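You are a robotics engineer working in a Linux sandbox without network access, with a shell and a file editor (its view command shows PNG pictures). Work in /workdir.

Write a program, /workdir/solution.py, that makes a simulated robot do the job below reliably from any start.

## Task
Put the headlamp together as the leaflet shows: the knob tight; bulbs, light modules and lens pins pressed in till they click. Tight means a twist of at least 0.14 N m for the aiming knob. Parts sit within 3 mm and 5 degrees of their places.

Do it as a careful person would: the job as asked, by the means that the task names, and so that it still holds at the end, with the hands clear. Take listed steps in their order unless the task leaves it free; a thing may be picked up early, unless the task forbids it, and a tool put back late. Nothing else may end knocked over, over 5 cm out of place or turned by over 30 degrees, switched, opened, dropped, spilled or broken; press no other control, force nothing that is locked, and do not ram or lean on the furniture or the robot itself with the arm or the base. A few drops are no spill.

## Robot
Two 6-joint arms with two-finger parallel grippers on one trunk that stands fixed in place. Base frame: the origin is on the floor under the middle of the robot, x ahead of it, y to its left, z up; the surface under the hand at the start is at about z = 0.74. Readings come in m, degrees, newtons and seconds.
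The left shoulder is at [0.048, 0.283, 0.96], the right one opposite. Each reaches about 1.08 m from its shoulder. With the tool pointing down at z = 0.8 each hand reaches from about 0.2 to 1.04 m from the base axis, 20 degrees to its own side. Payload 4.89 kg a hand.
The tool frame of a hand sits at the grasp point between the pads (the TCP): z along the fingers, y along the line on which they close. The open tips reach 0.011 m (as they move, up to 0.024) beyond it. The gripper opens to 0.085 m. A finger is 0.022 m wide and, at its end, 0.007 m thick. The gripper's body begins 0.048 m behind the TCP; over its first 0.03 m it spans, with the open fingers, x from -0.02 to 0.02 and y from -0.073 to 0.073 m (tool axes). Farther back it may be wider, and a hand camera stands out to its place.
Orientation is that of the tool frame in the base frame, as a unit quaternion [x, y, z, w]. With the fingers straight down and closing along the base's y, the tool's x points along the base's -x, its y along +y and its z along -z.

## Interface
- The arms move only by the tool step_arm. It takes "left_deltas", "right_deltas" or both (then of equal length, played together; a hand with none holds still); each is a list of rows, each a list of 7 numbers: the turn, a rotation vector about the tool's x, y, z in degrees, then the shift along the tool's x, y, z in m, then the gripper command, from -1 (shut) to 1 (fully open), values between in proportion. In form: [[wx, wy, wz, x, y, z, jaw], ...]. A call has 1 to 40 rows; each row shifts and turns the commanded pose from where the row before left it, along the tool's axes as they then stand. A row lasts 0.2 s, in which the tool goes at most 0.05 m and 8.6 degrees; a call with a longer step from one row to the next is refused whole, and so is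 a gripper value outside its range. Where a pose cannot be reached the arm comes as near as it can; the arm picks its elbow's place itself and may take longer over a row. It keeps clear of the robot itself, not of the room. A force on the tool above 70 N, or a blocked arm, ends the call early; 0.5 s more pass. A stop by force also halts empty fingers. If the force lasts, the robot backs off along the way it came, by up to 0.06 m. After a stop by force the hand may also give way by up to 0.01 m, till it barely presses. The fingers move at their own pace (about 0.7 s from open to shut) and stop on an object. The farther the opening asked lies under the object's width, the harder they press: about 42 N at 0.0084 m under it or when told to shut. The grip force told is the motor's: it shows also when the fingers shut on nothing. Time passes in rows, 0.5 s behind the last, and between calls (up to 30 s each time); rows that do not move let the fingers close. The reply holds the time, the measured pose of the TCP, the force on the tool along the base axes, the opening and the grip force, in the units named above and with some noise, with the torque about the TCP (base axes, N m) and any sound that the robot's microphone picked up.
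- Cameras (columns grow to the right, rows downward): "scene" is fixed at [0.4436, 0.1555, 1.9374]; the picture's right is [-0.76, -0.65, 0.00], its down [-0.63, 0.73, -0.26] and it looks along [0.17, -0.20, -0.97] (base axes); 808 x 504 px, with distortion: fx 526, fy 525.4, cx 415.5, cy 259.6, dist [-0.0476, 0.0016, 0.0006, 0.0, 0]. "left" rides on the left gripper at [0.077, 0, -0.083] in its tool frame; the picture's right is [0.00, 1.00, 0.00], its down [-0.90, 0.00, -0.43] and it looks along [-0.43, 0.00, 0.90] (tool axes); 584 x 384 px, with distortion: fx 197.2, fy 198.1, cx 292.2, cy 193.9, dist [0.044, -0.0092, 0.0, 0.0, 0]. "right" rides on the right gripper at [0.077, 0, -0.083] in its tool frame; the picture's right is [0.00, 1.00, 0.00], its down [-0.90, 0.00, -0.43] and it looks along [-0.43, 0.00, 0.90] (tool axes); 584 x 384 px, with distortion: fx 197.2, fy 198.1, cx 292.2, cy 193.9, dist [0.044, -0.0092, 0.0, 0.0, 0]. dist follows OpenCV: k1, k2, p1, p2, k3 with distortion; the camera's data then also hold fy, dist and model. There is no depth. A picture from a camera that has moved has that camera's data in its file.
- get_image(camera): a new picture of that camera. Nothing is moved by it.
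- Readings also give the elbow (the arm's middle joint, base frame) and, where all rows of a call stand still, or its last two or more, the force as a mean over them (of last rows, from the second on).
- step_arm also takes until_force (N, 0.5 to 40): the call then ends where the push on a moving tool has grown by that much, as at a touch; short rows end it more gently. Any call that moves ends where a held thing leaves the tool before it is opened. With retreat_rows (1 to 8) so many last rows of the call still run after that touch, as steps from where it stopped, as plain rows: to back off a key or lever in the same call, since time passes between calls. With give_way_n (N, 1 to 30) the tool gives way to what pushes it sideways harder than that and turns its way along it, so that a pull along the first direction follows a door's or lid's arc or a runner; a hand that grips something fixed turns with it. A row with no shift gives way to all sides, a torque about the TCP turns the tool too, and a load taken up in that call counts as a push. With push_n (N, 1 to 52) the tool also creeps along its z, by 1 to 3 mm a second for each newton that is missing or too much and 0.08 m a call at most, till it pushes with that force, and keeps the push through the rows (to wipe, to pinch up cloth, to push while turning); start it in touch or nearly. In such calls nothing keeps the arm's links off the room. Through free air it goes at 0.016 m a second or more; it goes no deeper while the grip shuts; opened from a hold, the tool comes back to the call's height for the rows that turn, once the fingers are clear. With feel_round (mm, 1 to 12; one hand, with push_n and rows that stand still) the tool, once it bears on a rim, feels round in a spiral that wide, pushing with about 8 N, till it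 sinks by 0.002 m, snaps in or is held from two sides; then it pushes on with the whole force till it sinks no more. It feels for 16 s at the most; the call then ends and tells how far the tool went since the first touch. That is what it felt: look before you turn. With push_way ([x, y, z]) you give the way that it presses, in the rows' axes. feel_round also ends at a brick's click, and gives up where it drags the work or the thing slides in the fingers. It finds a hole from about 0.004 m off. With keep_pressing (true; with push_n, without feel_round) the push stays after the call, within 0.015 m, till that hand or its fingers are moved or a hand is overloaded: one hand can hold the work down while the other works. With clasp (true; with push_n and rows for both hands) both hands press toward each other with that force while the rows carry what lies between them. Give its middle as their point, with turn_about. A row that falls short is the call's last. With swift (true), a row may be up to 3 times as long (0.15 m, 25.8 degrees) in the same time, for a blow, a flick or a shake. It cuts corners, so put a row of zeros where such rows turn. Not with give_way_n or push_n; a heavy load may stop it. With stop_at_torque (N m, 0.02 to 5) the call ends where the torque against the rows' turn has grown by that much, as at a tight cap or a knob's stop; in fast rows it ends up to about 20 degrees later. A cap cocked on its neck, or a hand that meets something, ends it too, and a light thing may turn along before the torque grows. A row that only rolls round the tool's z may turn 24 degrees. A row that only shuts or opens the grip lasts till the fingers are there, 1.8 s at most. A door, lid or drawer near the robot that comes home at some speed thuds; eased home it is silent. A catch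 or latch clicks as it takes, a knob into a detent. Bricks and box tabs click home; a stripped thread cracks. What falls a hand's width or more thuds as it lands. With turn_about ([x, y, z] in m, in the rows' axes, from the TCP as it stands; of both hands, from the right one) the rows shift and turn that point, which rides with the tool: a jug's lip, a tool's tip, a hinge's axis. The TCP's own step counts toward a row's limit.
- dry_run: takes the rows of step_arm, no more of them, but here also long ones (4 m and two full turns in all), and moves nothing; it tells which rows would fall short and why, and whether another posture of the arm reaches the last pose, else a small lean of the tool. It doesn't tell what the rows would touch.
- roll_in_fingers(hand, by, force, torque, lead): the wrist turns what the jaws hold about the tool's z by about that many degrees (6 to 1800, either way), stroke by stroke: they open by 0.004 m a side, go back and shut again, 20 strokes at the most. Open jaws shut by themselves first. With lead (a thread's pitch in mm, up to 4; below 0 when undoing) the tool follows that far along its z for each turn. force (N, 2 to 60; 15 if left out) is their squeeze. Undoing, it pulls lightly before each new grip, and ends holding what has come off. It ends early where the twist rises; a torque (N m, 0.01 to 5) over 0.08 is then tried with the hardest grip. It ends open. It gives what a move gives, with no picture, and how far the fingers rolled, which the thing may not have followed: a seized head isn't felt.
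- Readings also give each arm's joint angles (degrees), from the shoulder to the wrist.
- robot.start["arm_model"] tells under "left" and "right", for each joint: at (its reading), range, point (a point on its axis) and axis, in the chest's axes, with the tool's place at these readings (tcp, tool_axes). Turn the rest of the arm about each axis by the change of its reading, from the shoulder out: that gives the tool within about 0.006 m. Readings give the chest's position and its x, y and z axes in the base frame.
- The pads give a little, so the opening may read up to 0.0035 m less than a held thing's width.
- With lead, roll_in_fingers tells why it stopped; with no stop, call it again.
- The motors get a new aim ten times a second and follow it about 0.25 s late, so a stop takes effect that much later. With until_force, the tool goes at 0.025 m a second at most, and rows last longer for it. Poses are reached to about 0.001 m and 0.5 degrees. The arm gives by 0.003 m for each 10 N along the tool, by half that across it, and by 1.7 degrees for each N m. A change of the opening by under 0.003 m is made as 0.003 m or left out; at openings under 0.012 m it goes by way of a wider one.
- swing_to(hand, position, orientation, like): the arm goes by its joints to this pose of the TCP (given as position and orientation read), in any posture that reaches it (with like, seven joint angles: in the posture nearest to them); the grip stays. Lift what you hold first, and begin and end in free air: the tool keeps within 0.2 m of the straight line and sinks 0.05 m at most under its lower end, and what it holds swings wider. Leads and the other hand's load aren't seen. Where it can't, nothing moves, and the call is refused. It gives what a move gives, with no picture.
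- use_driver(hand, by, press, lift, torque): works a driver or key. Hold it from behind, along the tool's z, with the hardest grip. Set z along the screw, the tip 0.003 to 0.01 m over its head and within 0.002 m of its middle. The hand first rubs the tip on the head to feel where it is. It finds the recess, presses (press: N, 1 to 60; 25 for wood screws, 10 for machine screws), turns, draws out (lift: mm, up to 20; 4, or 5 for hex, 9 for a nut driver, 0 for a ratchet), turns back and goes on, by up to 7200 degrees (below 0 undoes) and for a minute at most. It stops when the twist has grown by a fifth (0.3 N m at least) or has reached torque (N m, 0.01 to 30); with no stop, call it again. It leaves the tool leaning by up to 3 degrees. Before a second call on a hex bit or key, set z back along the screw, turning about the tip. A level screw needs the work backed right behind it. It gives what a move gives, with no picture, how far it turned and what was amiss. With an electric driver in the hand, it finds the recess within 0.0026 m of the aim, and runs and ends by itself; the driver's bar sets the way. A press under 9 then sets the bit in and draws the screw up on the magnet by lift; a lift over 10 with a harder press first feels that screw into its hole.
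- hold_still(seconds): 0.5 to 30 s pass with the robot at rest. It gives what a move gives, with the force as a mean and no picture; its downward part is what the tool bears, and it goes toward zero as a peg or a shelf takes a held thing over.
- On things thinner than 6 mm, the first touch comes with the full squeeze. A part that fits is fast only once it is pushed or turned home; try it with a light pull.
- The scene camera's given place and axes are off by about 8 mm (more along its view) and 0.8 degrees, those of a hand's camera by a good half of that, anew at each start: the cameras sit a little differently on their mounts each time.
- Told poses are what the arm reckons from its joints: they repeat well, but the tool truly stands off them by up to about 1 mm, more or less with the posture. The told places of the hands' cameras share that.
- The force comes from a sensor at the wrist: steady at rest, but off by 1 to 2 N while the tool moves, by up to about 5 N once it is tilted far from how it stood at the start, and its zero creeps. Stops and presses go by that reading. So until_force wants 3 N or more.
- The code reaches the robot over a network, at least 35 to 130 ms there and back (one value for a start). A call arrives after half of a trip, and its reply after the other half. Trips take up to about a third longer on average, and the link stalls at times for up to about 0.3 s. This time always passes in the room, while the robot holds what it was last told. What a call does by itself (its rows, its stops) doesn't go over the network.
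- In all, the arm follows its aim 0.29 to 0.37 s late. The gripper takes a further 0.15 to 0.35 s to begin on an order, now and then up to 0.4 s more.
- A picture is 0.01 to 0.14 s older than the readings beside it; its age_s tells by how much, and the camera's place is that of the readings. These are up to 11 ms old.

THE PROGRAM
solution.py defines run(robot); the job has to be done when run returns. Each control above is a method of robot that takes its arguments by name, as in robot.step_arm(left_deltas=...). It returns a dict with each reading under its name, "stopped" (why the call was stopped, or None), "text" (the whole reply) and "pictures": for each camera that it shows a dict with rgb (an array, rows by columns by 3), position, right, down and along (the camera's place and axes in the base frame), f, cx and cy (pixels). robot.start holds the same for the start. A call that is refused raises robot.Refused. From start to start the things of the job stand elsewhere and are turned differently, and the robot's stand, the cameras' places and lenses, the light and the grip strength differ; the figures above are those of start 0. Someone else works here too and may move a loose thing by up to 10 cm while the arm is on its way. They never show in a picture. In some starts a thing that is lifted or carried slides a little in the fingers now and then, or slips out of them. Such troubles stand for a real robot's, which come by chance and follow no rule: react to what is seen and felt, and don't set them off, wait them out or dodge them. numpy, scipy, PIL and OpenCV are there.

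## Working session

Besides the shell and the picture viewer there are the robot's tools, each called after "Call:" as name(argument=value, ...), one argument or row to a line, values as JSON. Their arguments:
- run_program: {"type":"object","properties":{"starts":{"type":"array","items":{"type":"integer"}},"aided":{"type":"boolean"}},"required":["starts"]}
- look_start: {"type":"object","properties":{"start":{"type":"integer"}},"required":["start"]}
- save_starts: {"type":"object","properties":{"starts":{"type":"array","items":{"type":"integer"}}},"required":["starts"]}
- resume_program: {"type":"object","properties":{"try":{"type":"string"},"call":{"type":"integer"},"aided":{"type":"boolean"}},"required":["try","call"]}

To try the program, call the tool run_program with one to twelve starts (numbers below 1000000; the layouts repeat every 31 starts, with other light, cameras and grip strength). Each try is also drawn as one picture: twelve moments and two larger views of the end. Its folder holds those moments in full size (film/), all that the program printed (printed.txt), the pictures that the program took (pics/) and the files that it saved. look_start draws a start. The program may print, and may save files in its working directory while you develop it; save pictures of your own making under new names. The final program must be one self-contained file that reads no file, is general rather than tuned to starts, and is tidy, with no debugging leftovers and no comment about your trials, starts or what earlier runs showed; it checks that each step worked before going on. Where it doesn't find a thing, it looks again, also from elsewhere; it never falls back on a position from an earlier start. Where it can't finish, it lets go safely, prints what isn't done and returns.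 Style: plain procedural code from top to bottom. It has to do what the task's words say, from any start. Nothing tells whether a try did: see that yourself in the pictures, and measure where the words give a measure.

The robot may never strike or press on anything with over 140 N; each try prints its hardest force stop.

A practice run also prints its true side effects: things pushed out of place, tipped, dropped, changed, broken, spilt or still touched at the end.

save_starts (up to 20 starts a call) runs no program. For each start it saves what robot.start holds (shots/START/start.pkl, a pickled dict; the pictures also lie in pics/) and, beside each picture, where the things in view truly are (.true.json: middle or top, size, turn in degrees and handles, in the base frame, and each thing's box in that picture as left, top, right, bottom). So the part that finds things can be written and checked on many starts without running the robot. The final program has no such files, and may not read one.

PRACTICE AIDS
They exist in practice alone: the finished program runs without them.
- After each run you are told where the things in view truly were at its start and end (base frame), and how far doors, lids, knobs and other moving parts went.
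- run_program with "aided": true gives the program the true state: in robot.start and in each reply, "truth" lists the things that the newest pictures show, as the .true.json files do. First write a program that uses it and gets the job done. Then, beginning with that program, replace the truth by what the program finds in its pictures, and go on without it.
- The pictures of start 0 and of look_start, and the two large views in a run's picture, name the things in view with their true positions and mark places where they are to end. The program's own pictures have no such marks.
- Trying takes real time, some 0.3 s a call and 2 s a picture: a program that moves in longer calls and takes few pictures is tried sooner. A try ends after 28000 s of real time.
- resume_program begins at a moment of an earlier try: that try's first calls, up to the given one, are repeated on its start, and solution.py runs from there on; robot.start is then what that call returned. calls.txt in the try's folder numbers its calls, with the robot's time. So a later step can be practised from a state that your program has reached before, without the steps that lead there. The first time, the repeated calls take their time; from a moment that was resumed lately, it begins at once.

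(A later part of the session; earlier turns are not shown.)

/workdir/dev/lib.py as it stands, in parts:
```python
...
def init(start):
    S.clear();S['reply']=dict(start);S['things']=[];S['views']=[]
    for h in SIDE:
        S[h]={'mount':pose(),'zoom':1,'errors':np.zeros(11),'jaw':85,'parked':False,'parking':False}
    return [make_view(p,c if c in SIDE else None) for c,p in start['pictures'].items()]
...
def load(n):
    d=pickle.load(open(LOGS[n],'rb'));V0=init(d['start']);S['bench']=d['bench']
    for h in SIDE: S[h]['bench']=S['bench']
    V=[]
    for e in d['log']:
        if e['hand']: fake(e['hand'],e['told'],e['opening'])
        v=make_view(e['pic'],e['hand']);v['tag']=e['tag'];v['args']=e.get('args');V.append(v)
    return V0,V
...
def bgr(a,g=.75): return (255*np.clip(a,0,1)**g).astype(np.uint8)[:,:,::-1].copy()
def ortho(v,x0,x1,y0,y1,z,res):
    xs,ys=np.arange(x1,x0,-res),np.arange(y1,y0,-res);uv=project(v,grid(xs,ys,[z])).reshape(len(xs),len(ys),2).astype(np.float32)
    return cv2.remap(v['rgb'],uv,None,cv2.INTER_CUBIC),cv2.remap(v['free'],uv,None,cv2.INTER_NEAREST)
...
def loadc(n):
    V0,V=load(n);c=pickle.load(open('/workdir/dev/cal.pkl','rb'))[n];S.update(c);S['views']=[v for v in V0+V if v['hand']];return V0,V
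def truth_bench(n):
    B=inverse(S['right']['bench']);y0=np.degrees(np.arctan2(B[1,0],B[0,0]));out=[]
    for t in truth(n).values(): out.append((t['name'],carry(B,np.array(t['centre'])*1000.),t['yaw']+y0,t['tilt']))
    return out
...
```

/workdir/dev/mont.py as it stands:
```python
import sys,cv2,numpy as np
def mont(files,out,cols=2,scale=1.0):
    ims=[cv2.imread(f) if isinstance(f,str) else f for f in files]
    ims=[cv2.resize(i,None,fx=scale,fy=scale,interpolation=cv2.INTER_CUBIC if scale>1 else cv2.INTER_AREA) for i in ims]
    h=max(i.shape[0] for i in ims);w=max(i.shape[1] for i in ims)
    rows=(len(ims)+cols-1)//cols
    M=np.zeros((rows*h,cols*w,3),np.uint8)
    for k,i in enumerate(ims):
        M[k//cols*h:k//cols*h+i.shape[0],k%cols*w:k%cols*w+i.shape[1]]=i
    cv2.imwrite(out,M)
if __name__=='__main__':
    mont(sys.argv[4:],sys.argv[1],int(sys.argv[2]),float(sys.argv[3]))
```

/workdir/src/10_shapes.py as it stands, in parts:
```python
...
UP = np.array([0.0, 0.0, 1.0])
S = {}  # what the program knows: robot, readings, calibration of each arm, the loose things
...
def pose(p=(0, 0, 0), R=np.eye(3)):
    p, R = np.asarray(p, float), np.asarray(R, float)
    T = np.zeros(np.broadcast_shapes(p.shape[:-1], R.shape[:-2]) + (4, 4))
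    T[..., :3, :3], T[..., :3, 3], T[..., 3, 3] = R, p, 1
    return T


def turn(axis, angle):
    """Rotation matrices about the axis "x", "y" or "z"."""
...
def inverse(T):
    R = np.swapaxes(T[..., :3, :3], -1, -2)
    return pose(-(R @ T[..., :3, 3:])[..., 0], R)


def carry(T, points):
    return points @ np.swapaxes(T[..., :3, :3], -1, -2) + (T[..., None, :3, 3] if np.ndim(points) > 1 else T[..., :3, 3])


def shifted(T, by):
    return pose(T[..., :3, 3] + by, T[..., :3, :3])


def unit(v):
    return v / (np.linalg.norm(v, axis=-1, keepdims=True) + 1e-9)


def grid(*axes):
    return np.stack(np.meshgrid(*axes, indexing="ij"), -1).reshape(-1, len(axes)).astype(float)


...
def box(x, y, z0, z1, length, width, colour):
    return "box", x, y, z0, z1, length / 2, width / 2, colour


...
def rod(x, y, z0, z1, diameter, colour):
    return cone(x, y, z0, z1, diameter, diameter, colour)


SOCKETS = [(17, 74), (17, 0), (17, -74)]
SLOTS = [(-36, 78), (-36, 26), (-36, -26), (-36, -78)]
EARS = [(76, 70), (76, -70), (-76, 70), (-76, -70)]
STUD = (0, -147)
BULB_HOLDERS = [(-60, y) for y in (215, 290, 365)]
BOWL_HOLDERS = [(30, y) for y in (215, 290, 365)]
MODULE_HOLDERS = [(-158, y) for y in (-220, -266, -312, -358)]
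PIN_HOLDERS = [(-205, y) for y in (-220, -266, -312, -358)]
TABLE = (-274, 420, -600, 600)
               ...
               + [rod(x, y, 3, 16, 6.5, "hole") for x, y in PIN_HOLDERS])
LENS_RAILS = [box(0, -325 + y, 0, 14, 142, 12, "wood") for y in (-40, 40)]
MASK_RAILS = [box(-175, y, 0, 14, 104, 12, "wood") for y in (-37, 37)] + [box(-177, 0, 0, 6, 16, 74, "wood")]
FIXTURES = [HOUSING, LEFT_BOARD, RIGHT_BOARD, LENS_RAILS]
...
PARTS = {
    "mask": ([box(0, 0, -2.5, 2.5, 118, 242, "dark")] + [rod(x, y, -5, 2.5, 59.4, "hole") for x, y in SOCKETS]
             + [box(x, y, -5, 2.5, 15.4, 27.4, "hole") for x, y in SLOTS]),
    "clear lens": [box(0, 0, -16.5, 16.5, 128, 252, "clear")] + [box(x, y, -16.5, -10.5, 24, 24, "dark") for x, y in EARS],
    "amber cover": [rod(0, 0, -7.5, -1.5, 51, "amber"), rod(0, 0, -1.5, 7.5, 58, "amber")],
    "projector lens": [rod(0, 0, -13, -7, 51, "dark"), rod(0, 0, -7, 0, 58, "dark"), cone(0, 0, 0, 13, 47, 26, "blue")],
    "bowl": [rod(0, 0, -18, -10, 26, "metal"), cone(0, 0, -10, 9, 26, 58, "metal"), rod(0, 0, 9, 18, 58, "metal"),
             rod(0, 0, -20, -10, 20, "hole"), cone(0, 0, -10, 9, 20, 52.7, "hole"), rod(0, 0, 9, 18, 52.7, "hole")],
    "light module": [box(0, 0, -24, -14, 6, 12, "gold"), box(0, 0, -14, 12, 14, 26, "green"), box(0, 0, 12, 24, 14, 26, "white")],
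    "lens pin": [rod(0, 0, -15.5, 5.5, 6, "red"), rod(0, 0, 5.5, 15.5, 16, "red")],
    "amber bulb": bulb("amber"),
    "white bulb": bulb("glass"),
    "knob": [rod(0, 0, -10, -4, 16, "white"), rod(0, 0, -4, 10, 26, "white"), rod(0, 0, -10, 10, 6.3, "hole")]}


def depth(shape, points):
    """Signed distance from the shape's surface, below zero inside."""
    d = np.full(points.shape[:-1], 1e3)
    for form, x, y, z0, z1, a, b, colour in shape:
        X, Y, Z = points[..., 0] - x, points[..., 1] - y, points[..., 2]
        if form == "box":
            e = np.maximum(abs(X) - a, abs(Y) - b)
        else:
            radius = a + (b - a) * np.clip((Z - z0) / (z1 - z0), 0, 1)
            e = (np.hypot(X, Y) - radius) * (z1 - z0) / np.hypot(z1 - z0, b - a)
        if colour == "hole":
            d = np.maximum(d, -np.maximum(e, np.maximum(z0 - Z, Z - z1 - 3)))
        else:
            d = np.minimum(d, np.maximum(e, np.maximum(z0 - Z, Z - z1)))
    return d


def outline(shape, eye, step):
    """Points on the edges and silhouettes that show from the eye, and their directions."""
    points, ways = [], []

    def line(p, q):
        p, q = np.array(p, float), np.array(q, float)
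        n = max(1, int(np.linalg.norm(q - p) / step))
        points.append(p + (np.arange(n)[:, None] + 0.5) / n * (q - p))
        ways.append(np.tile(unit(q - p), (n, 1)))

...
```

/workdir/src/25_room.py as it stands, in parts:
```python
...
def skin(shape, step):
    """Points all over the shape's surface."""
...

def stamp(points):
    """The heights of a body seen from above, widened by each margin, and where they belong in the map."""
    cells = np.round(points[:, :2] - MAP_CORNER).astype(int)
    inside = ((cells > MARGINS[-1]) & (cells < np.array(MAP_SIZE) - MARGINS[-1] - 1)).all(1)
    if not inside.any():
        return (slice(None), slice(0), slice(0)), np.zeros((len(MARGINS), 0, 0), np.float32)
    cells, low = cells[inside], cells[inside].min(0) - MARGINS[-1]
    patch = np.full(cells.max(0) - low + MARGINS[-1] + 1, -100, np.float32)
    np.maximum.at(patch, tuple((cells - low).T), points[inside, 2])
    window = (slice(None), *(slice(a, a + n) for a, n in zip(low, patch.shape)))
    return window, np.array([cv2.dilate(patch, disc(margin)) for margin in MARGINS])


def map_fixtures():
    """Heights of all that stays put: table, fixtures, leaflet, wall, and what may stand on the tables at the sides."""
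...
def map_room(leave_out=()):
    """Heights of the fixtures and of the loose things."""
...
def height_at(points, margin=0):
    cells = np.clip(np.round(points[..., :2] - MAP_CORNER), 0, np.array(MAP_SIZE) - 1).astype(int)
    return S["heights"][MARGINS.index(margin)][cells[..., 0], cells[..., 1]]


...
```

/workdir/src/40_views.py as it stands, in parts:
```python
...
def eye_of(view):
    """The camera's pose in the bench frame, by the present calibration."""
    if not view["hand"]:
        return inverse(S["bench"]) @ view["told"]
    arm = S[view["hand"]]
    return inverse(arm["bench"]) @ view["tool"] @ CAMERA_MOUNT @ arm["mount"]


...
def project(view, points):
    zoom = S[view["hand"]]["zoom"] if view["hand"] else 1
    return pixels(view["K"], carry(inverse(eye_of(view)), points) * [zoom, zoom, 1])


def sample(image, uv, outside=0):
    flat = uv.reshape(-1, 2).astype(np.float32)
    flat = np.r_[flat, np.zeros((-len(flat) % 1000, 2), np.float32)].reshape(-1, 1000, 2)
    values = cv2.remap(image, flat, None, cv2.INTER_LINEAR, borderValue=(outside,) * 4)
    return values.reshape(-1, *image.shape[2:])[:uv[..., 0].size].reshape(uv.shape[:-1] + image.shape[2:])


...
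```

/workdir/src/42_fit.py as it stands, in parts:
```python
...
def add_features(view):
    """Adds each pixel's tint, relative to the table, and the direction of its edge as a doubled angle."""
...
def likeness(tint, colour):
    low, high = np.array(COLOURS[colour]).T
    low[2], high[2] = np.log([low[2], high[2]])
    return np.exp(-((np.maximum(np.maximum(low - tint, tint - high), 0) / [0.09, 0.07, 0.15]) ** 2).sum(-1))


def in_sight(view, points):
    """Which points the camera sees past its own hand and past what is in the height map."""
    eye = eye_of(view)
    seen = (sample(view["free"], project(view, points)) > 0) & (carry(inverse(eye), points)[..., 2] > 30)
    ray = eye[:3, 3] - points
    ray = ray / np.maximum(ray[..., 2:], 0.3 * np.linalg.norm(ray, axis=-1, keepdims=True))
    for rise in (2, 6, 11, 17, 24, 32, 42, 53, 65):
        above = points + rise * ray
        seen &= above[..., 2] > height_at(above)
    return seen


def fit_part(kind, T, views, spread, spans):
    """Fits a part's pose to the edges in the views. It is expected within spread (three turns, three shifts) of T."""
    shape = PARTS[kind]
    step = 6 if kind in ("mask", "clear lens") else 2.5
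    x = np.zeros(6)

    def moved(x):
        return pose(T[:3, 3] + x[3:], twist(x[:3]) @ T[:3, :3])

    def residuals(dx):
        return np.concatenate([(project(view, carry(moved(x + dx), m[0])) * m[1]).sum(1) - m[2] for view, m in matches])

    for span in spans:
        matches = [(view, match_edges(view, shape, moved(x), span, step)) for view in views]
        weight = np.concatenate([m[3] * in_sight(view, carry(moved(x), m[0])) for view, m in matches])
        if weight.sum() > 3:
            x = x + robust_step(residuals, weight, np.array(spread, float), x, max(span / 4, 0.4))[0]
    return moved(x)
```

View /workdir/view/a.png

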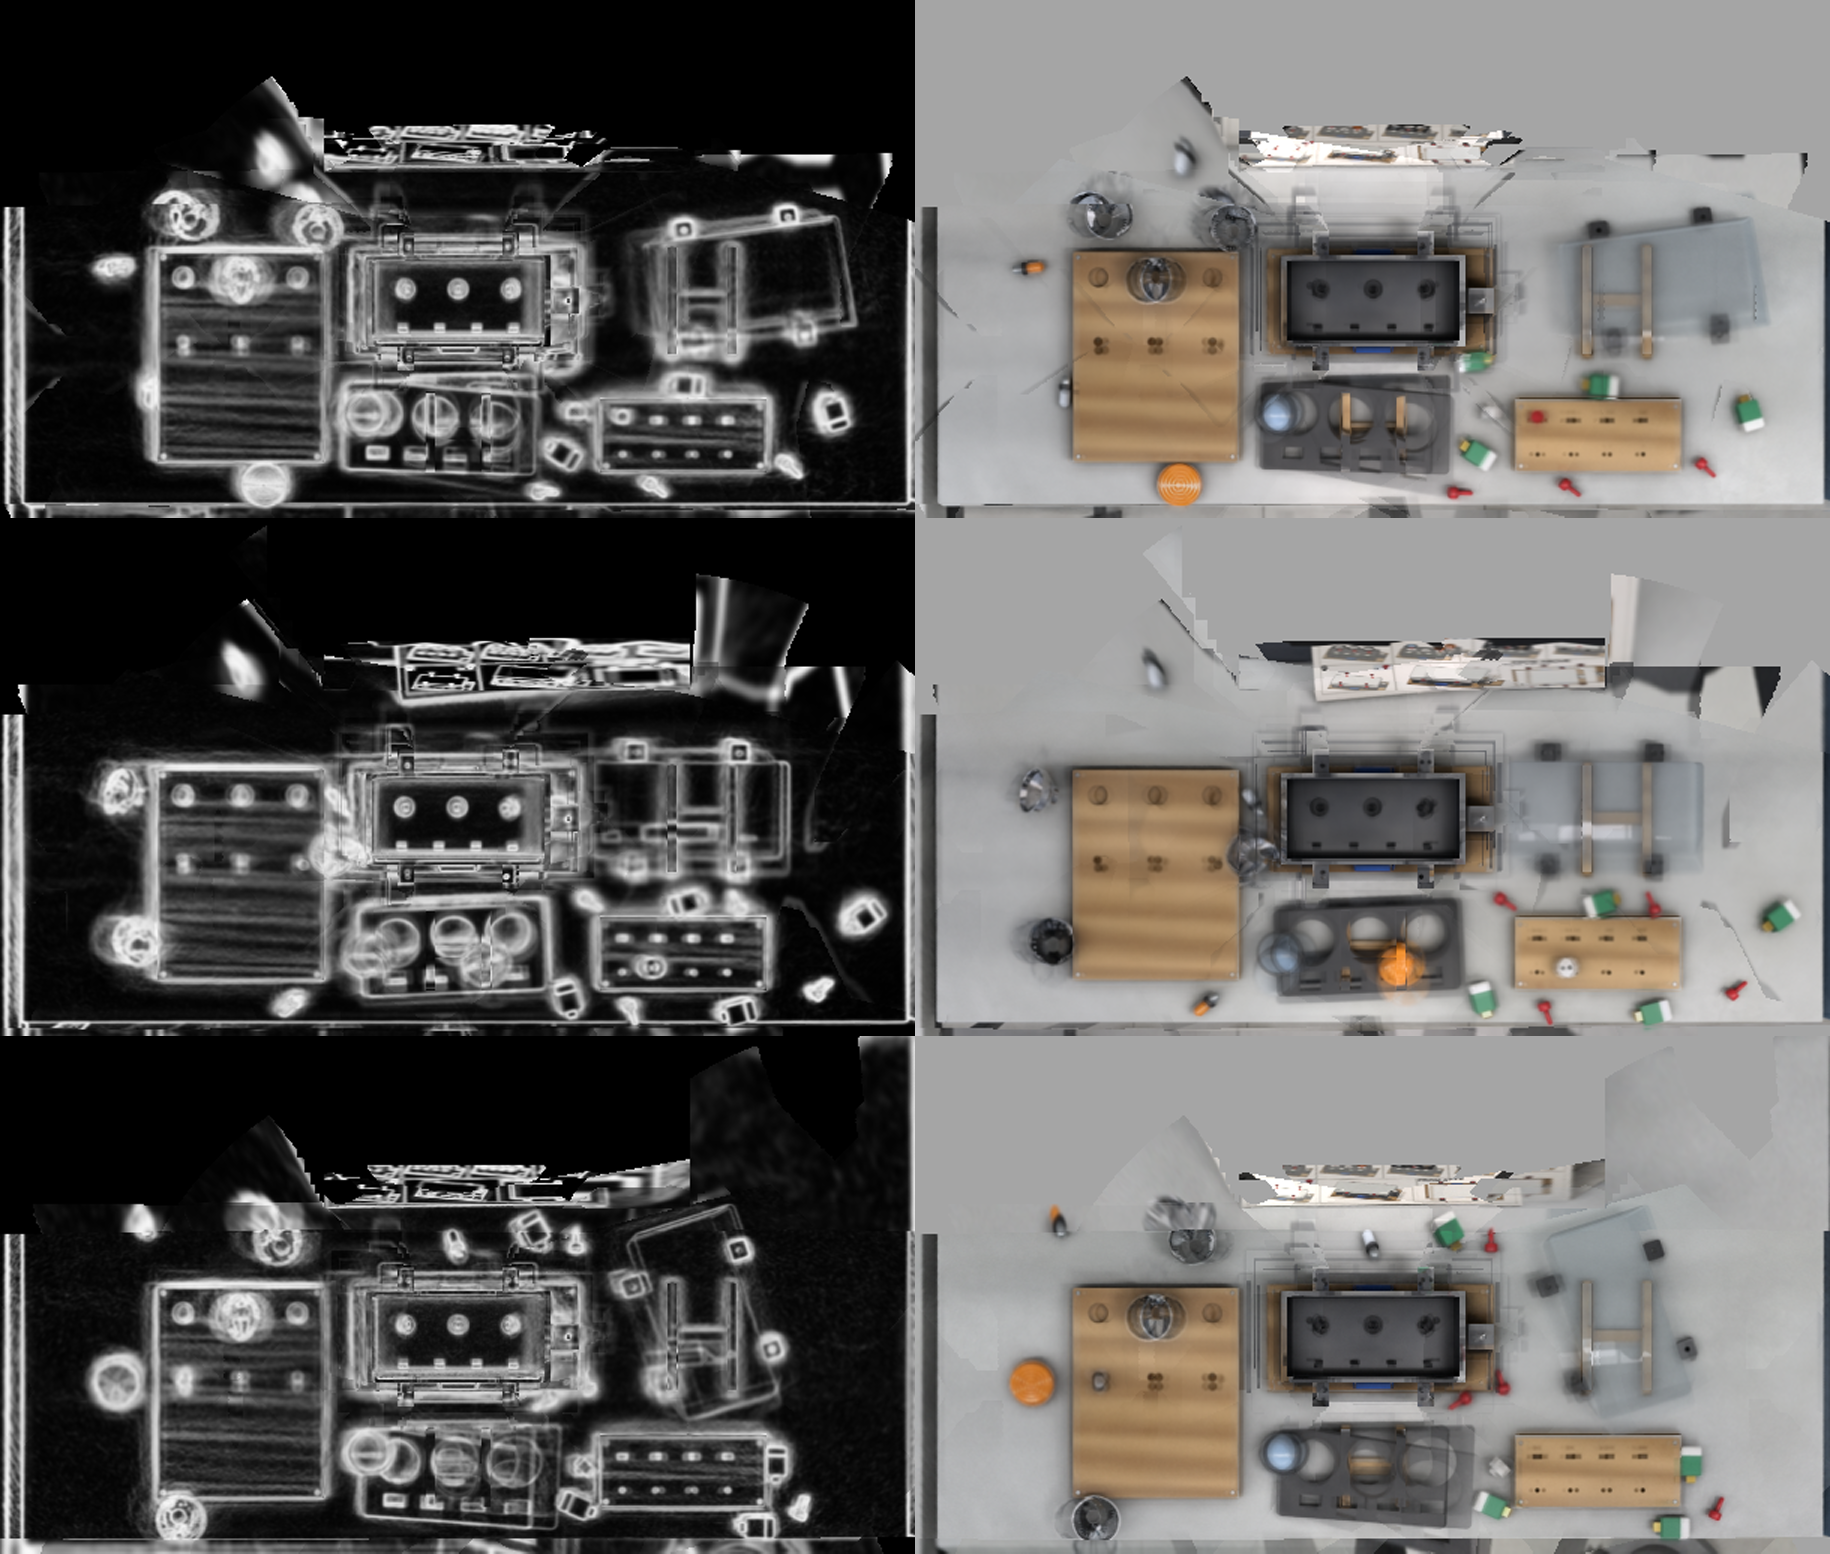

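```bash
cd /workdir
python3 - <<'P'
s=open('src/10_shapes.py').read()
s=s.replace('''for y in (-40, 40)]
MASK_RAILS''','''for y in (-40, 40)] + [box(0, -325, 0, 6, 16, 80, "wood")]
MASK_RAILS''')
s=s.replace('''rod(0, 0, -10, 10, 6.3, "hole")]}
''','''rod(0, 0, -10, 10, 6.3, "hole")]}
PLATES = ("mask", "clear lens")
COVERS = ("amber cover", "projector lens")
BULBS = ("white bulb", "amber bulb")


def turned(axis, *angles):
    return [turn(axis, angle) for angle in angles]


# How each part can rest on a flat top, apart from its heading.
RESTS = {"mask": turned("x", 0, 7, -7), "clear lens": turned("x", 0, 5, -5), "amber cover": turned("y", 0, -25, 180),
         "projector lens": turned("y", 0, -25, -160), "bowl": turned("y", 0, -57, 180),
         "light module": turned("y", -90, 180) + turned("x", 90), "lens pin": turned("y", -90, -76, 180),
         "amber bulb": turned("y", -96, -74), "white bulb": turned("y", -96, -74), "knob": turned("y", 0, -90, 180)}

# Where each part stands upright in a holder, and where it belongs in the end.
HOLDERS = {"bowl": [(x, y, 30) for x, y in BOWL_HOLDERS], "light module": [(x, y, 30) for x, y in MODULE_HOLDERS],
           "lens pin": [(x, y, 19) for x, y in PIN_HOLDERS], **{kind: [(x, y, 26) for x, y in BULB_HOLDERS] for kind in BULBS}}
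STEPS = ([("knob", (*STUD, 60))]
         + [(kind, (x, y, 36)) for kind, (x, y) in zip(("white bulb", "white bulb", "amber bulb"), SOCKETS)]
         + [("light module", (x, y, 50.5)) for x, y in SLOTS] + [("bowl", (x, y, 46)) for x, y in SOCKETS]
         + [("projector lens", (*SOCKETS[0], 71)), ("amber cover", (*SOCKETS[2], 65.5))]
         + [("mask", (0, 0, 69.5)), ("clear lens", (0, 0, 77))] + [("lens pin", (x, y, 61.5)) for x, y in EARS])
''')
open('src/10_shapes.py','w').write(s)
s=open('src/25_room.py').read()
s=s.replace('''def stamp(points):''','''def model_parts():
    """For each kind of part: its skin, a few points that span it, and coloured spots with their normals."""
    S["skins"], S["hulls"], S["spots"] = {}, {}, {}
    for kind, shape in PARTS.items():
        points = S["skins"][kind] = skin(shape, 1.2 if kind in PLATES else 0.7)
        cells = np.round(points / (14 if kind in PLATES else 5))
        order = np.argsort(-np.linalg.norm(points, axis=1))
        S["hulls"][kind] = points[order[np.unique(cells[order], axis=0, return_index=True)[1]]]
        spots = np.random.default_rng(0).choice(points, 4000)
        normals = np.stack([depth(shape, spots + d) - depth(shape, spots - d) for d in 1.5 * np.eye(3)], -1) / 3
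        solids = [body for body in shape if body[-1] != "hole"]
        colours = np.array([body[-1] for body in solids])[np.argmin([depth([body], spots) for body in solids], axis=0)]
        picks = {colour: np.flatnonzero((colours == colour) & (abs(normals).max(1) > 0.55))[:70] for colour in set(colours)}
        S["spots"][kind] = {colour: (spots[i], unit(normals[i])) for colour, i in picks.items()}


def stamp(points):''')
open('src/25_room.py','w').write(s)
s=open('src/42_fit.py').read()
s=s.replace('''def in_sight(view, points):''','''def in_sight(view, points, margin=0):''').replace("above[..., 2] > height_at(above)","above[..., 2] > height_at(above, margin)")
open('src/42_fit.py','w').write(s)
P
cat > src/43_find.py <<'P'
def agreement(kind, T, views, shifts=np.zeros((1, 3))):
    """How well edges and colours in the views agree with the part at that pose, for each shift: from about 0 to 1."""
    edges, count, shares = np.zeros(len(shifts)), 0, {colour: [] for colour in S["spots"][kind]}
    for view in views:
        eye = carry(inverse(T), eye_of(view)[:3, 3])
        points, ways = outline(PARTS[kind], eye, 8 if kind in PLATES else 3)
        world = carry(T, points)
        seen = in_sight(view, world + shifts[len(shifts) // 2])
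        u, v = unit(project(view, carry(T, points + ways)) - project(view, world))[seen].T
        edges += (sample(view["edges"], project(view, world[seen] + shifts[:, None])) * np.c_[v * v - u * u, -2 * u * v]).sum((1, 2))
        count += max(seen.sum(), 0.4 * len(seen))
        for colour, (spots, normals) in S["spots"][kind].items():
            world = carry(T, spots[(normals @ T[2, :3] > 0.4) & (normals @ unit(eye) > 0.4)])
            world = world[in_sight(view, world + shifts[len(shifts) // 2])]
            shares[colour].append(likeness(sample(view["tint"], project(view, world + shifts[:, None])), colour))
    shares = [np.concatenate(share, 1).mean(1) for share in shares.values() if sum(s.shape[1] for s in share) > 3]
    return edges / max(count, 1) * (np.prod(np.add(shares, 0.03), 0) ** (0.6 / len(shares)) if shares else 0)


def sharpness(view, points):
    """How much a view tells about the places; most from near and from above."""
    ray = eye_of(view)[:3, 3] - points
    distance = np.linalg.norm(ray, axis=-1)
    return (250 / distance) ** 4 * (ray[..., 2] / distance) ** 2


def best_views(views, point, radius):
    around = point + radius * grid([-1, 0, 1], [-1, 0, 1], [0]) + 6 * UP
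    worth = [(sharpness(view, point) * in_sight(view, around).mean() ** 4, i) for i, view in enumerate(views)]
    return [views[i] for value, i in sorted(worth, reverse=True)[:3] if value > 0.02 * max(worth)[0]]


def top_view(views, cells, height):
    """Tint and edge strength at that height over the known things, blended from the views; and which cells were seen."""
    points = cells + (np.maximum(height_at(cells, 2), 0) + height)[:, None] * UP
    sums, weights = np.zeros((len(cells), 4)), np.full(len(cells), 1e-9)
    for view in views:
        i = np.flatnonzero(sharpness(view, points) > 0.01)
        weight = sharpness(view, points[i]) * in_sight(view, points[i], 2)
        layers = np.dstack([view["tint"], np.linalg.norm(view["edges"], axis=2)])
        sums[i] += weight[:, None] * sample(layers, project(view, points[i]))
        weights[i] += weight
    return sums / weights[:, None], weights > 0.01


def clues(kind, views, window):
    """Places in the window where a part of this kind may lie, the likeliest first, each with the headings to try."""
    xs, ys = np.arange(window[0], window[1], 2), np.arange(window[2], window[3], 2)
    cells = grid(xs, ys, [0])
    layers, seen = top_view(views, cells, 8)
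    colour = {"mask": "dark", "clear lens": "dark", "projector lens": "blue", "light module": "green",
              "lens pin": "red", "amber cover": "amber", "amber bulb": "amber"}.get(kind)
    ground = height_at(cells)
    if colour:
        cue = likeness(layers[:, :3], colour) * (ground < (20 if kind in PLATES else 85))
    else:
        cue = np.where(height_at(cells, 5) == 0, layers[:, 3], likeness(layers[:, :3], "glass") * (ground > 0))
    cue = (cue * seen * (cells[:, 0] > TABLE[0] + 3)).reshape(len(xs), len(ys)).astype(np.float32)
    yaws = np.arange(0, 360, 4) if kind in PLATES else [0]
    offsets = np.arange(-150, 151, 2) if kind in PLATES else np.arange(-40, 41, 2)
    scores = []
    for yaw in yaws:
        points = grid(offsets, offsets, [0]) @ turn("z", yaw)
        if kind in PLATES:
            dark = [body for body in PARTS[kind] if body[-1] != "clear"]
            d = depth(dark, points + (dark[0][3] + 2.5) * UP)
        else:
            d = np.linalg.norm(points, axis=1) - (24 if kind in COVERS + ("bowl",) else 8)
        kernel = (d < 0) / (d < 0).sum() - 0.5 * ((d > 6) & (d < 14)) / ((d > 6) & (d < 14)).sum()
        scores.append(cv2.filter2D(cue, -1, kernel.reshape(len(offsets), -1).astype(np.float32), borderType=cv2.BORDER_CONSTANT))
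    scores, found = np.array(scores), []
    while scores.max() > 0.12 and len(found) < 14:
        k, i, j = np.unravel_index(scores.argmax(), scores.shape)
        found.append((np.array([xs[i], ys[j], 0.0]), yaws[k] + np.array([0, 180]) if kind in PLATES else np.arange(0, 360, 20)))
        reach = 12 if kind in PLATES + COVERS + ("bowl",) else 7
        scores[:, max(i - reach, 0):i + reach, max(j - reach, 0):j + reach] = 0
    return found


def resting(kind, T):
    """The poses lowered or raised till the part lies on what is under it."""
    hull = S["hulls"][kind] @ np.swapaxes(T[..., :3, :3], -1, -2)
    under = np.maximum(height_at(T[..., None, :3, 3] + hull * 0.8), 0)
    return shifted(T, ((under - hull[..., 2]).max(-1) - T[..., 2, 3])[..., None] * UP)


def refine(kind, T, views):
    """The part's pose fitted from a rough one, with its agreement."""
    spread, spans = ([6, 6, 6, 8, 8, 8], (8, 6, 4, 3, 2)) if kind in PLATES else ([8, 8, 12, 4, 4, 2], (3, 2, 1.5))
    T = fit_part(kind, T, views, spread, spans)
    return agreement(kind, T, views)[0], T


def match(kind, place, yaws, views):
    """The pose near the place that agrees best with the views, with its agreement."""
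    radius = 100 if kind in PLATES else 25 if kind in COVERS + ("bowl",) else 12
    views = best_views(views, place + (max(height_at(place, 5), 0) + 8) * UP, radius)
    if not views:
        return 0, None
    guesses = [(agreement(kind, pose(p), views)[0], pose(p)) for p in HOLDERS.get(kind, ()) if np.hypot(*(p - place)[:2]) < 20]
    places = place + grid(np.arange(-10, 11, 2.5), np.arange(-10, 11, 2.5), [0])
    for R in RESTS[kind]:
        for yaw in yaws[:1] if abs(R[2, 2]) > 0.999 and PARTS[kind][0][0] == "cone" else yaws:
            T = resting(kind, pose(places, turn("z", yaw) @ R))
            scores = agreement(kind, T[0], views, T[:, :3, 3] - T[0, :3, 3])
            guesses.append((scores.max(), T[scores.argmax()]))
    guesses.sort(key=lambda guess: -guess[0])
    return max((refine(kind, T, views) for score, T in guesses[:4] if score > 0.12), key=lambda fit: fit[0], default=(0, None))


P
cat >> dev/lib.py <<'P'
def prep():
    map_fixtures();map_room()
    if not os.path.exists('/tmp/parts.pkl') or os.path.getmtime('/tmp/parts.pkl')<max(os.path.getmtime('/workdir/src/10_shapes.py'),os.path.getmtime('/workdir/src/25_room.py')):
        model_parts();pickle.dump({k:S[k] for k in('skins','hulls','spots')},open('/tmp/parts.pkl','wb'))
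    S.update(pickle.load(open('/tmp/parts.pkl','rb')))
NAMES={'headlamp mask':'mask','polished headlamp lens':'clear lens','reflector bowl':'bowl','running light module':'light module'}
def vs_truth(kind,T,tr):
    c=[t for t in tr if NAMES.get(t[0],t[0])==kind]
    if not c: return ''
    t=min(c,key=lambda t:np.linalg.norm(t[1]-T[:3,3]));d=T[:3,3]-t[1]
    return 'err %s tilt %d/%d'%(d.round(1),np.degrees(np.arccos(T[2,2])),t[3]) if np.linalg.norm(d)<25 else '--'
P
cat > dev/c8.py <<'P'
exec(open('/workdir/dev/lib.py').read())
for n in map(int,sys.argv[1:]):
    V0,V=loadc(n);prep();tr=truth_bench(n)
    for v in S['views']: add_features(v)
    for kind in PARTS:
        t=time.time();need=sum(k==kind for k,_ in STEPS)
        cl=clues(kind,S['views'],(-290,300,-600,600));t1=time.time()-t
        res=[(*match(kind,p,y,S['views']),i) for i,(p,y) in enumerate(cl[:need+(3 if kind not in('knob','white bulb','bowl') else 10)])]
        res=sorted([r for r in res if r[1] is not None],key=lambda r:-r[0]);keep=[]
        for r in res:
            if all(np.linalg.norm(r[1][:3,3]-k[1][:3,3])>(40 if kind=='bowl' else 14) for k in keep): keep.append(r)
        print(n,kind,len(cl),'%.1f %.1fs'%(t1,time.time()-t))
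        for k,(sc,T,i) in enumerate(keep[:need+1]): print('    ','+' if k<need else ' ',i,'%.2f'%sc,T[:3,3].round(),vs_truth(kind,T,tr))
        for sc,T,i in keep[:need]: S['things'].append(dict(kind=kind,pose=T,hand=None))
        map_room()
P
sed -i 's/    flat = uv.reshape(-1, 2).astype(np.float32)\n//' src/40_views.py && python3 - <<'P'
s=open('/workdir/src/40_views.py').read()
s=s.replace("np.zeros((-len(flat) % 1000, 2), np.float32)].reshape(-1, 1000, 2)","np.zeros((200 - len(flat) % 200, 2), np.float32)].reshape(-1, 200, 2)")
open('/workdir/src/40_views.py','w').write(s)
P
python3 dev/c8.py 28
```

```text
28 mask 14 1.7 3.0s
     + 0 0.59 [-172.    5.   17.] err [0.  0.7 0.7] tilt 0/0
       1 0.31 [-172.   19.   21.] err [-0.  14.8  4.5] tilt 6/0
28 clear lens 14 1.6 2.0s
     + 0 0.50 [  11. -304.   31.] err [0.4 0.1 0.6] tilt 0/0
28 amber cover 7 0.9 1.6s
     + 0 0.81 [-193.  -33.   27.] err [ 0.4 -0.4 -0.1] tilt 2/0
       2 0.25 [-179.  -27.   34.] err [14.   4.8  6.8] tilt 19/0
28 projector lens 6 0.9 2.4s
     + 0 0.65 [-182.  116.   33.] err [0.2 0.8 0.5] tilt 3/0
       1 0.22 [-171.  112.   42.] err [11.4 -2.2  9.2] tilt 22/0
28 bowl 14 0.9 4.5s
     + 2 0.30 [-176.  124.   67.] --
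     + 6 0.21 [ 216. -122.  140.] --
     + 7 0.20 [ 190. -250.  120.] --
       11 0.19 [  41. -282.   67.] --
28 light module 14 0.9 4.5s
     + 1 0.64 [-243. -147.    8.] err [0.7 0.4 0.5] tilt 90/90
     + 3 0.60 [-113. -307.    7.] err [ 0.7  0.7 -0.6] tilt 89/90
     + 4 0.55 [-132. -542.    6.] err [ 0.1 -0.1 -1.1] tilt 91/90
     + 0 0.47 [-260. -372.    7.] err [-0.8  0.3 -0. ] tilt 93/90
28 lens pin 8 0.9 2.2s
     + 3 0.56 [-260. -232.    9.] err [0.3 0.8 0.2] tilt 90/90
     + 2 0.53 [-229. -487.    6.] --
     + 6 0.53 [-112. -178.    8.] --
     + 0 0.48 [-112. -372.    8.] err [ 0.6  0.6 -0.8] tilt 88/90
28 amber bulb 12 0.9 2.0s
     + 2 0.19 [-219.  -33.   44.] --
28 white bulb 14 0.9 3.7s
     + 8 0.31 [211. 297.   7.] err [13.   4.9 -1.2] tilt 104/96
     + 5 0.27 [218.  64. 125.] --
       11 0.25 [ 205. -519.    9.] --
28 knob 14 1.0 2.1s
     + 0 0.89 [-199. -258.   27.] 
       2 0.29 [-235.  -43.   63.] 
```

```bash
cd /workdir && cat dev/b1.py | head -12; cat > dev/c9.py <<'P'
exec(open('/workdir/dev/lib.py').read())
B=pickle.load(open('/workdir/dev/bench.pkl','rb'));ims=[]
for n in range(31):
    st=pickle.load(open(f'/workdir/shots/{n}/start.pkl','rb'));V=init(st);b=B[n];S['bench']=b if not isinstance(b,tuple) else b[-1]
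    im=bgr(ortho(V[[v['hand'] for v in V].index(None)],60,560,-520,420,0,3.2)[0],1)
    for x in(100,150,200,250): cv2.line(im,(0,int((560-x)/3.2)),(im.shape[1],int((560-x)/3.2)),(255,0,0) if x!=150 else (0,0,255))
    for y in(-300,0,200): cv2.line(im,(int((420-y)/3.2),im.shape[0]-40),(int((420-y)/3.2),im.shape[0]),(0,160,0))
    cv2.putText(im,str(n),(2,12),0,.5,(0,0,255));ims.append(im)
mont(ims,'/workdir/view/a.png',6,1)
P
python3 dev/c9.py
```

```text
from lib import *
out={};ims=[]
for s in range(34):
    st=pickle.load(open(f'../shots/{s}/start.pkl','rb'));V=init(st);t=time.time()
    sc=find_bench(V);B=S['bench'];m=[calibrate(v['hand'],[v],(8,5,3,2)) for v in V if v['hand']]
    q=joints_for('left',inverse(S['left']['bench'])@V[[v['hand'] for v in V].index('left')]['tool'])[0]
    print(s,'%.2f'%sc,B[:2,3],'%.1f'%np.degrees(np.arctan2(B[1,0],B[0,0])),np.array(m),S['left']['errors'][7:],S['right']['errors'][7:],S['left']['camera offset'],S['right']['camera offset'],'%.1fs'%(time.time()-t))
    out[s]=B
pickle.dump(out,open('bench.pkl','wb'))
print(q,st['left_joint angles'],tool_for('left',q[None])[0]-inverse(S['left']['bench'])@V[[v['hand'] for v in V].index('left')]['tool'])
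```

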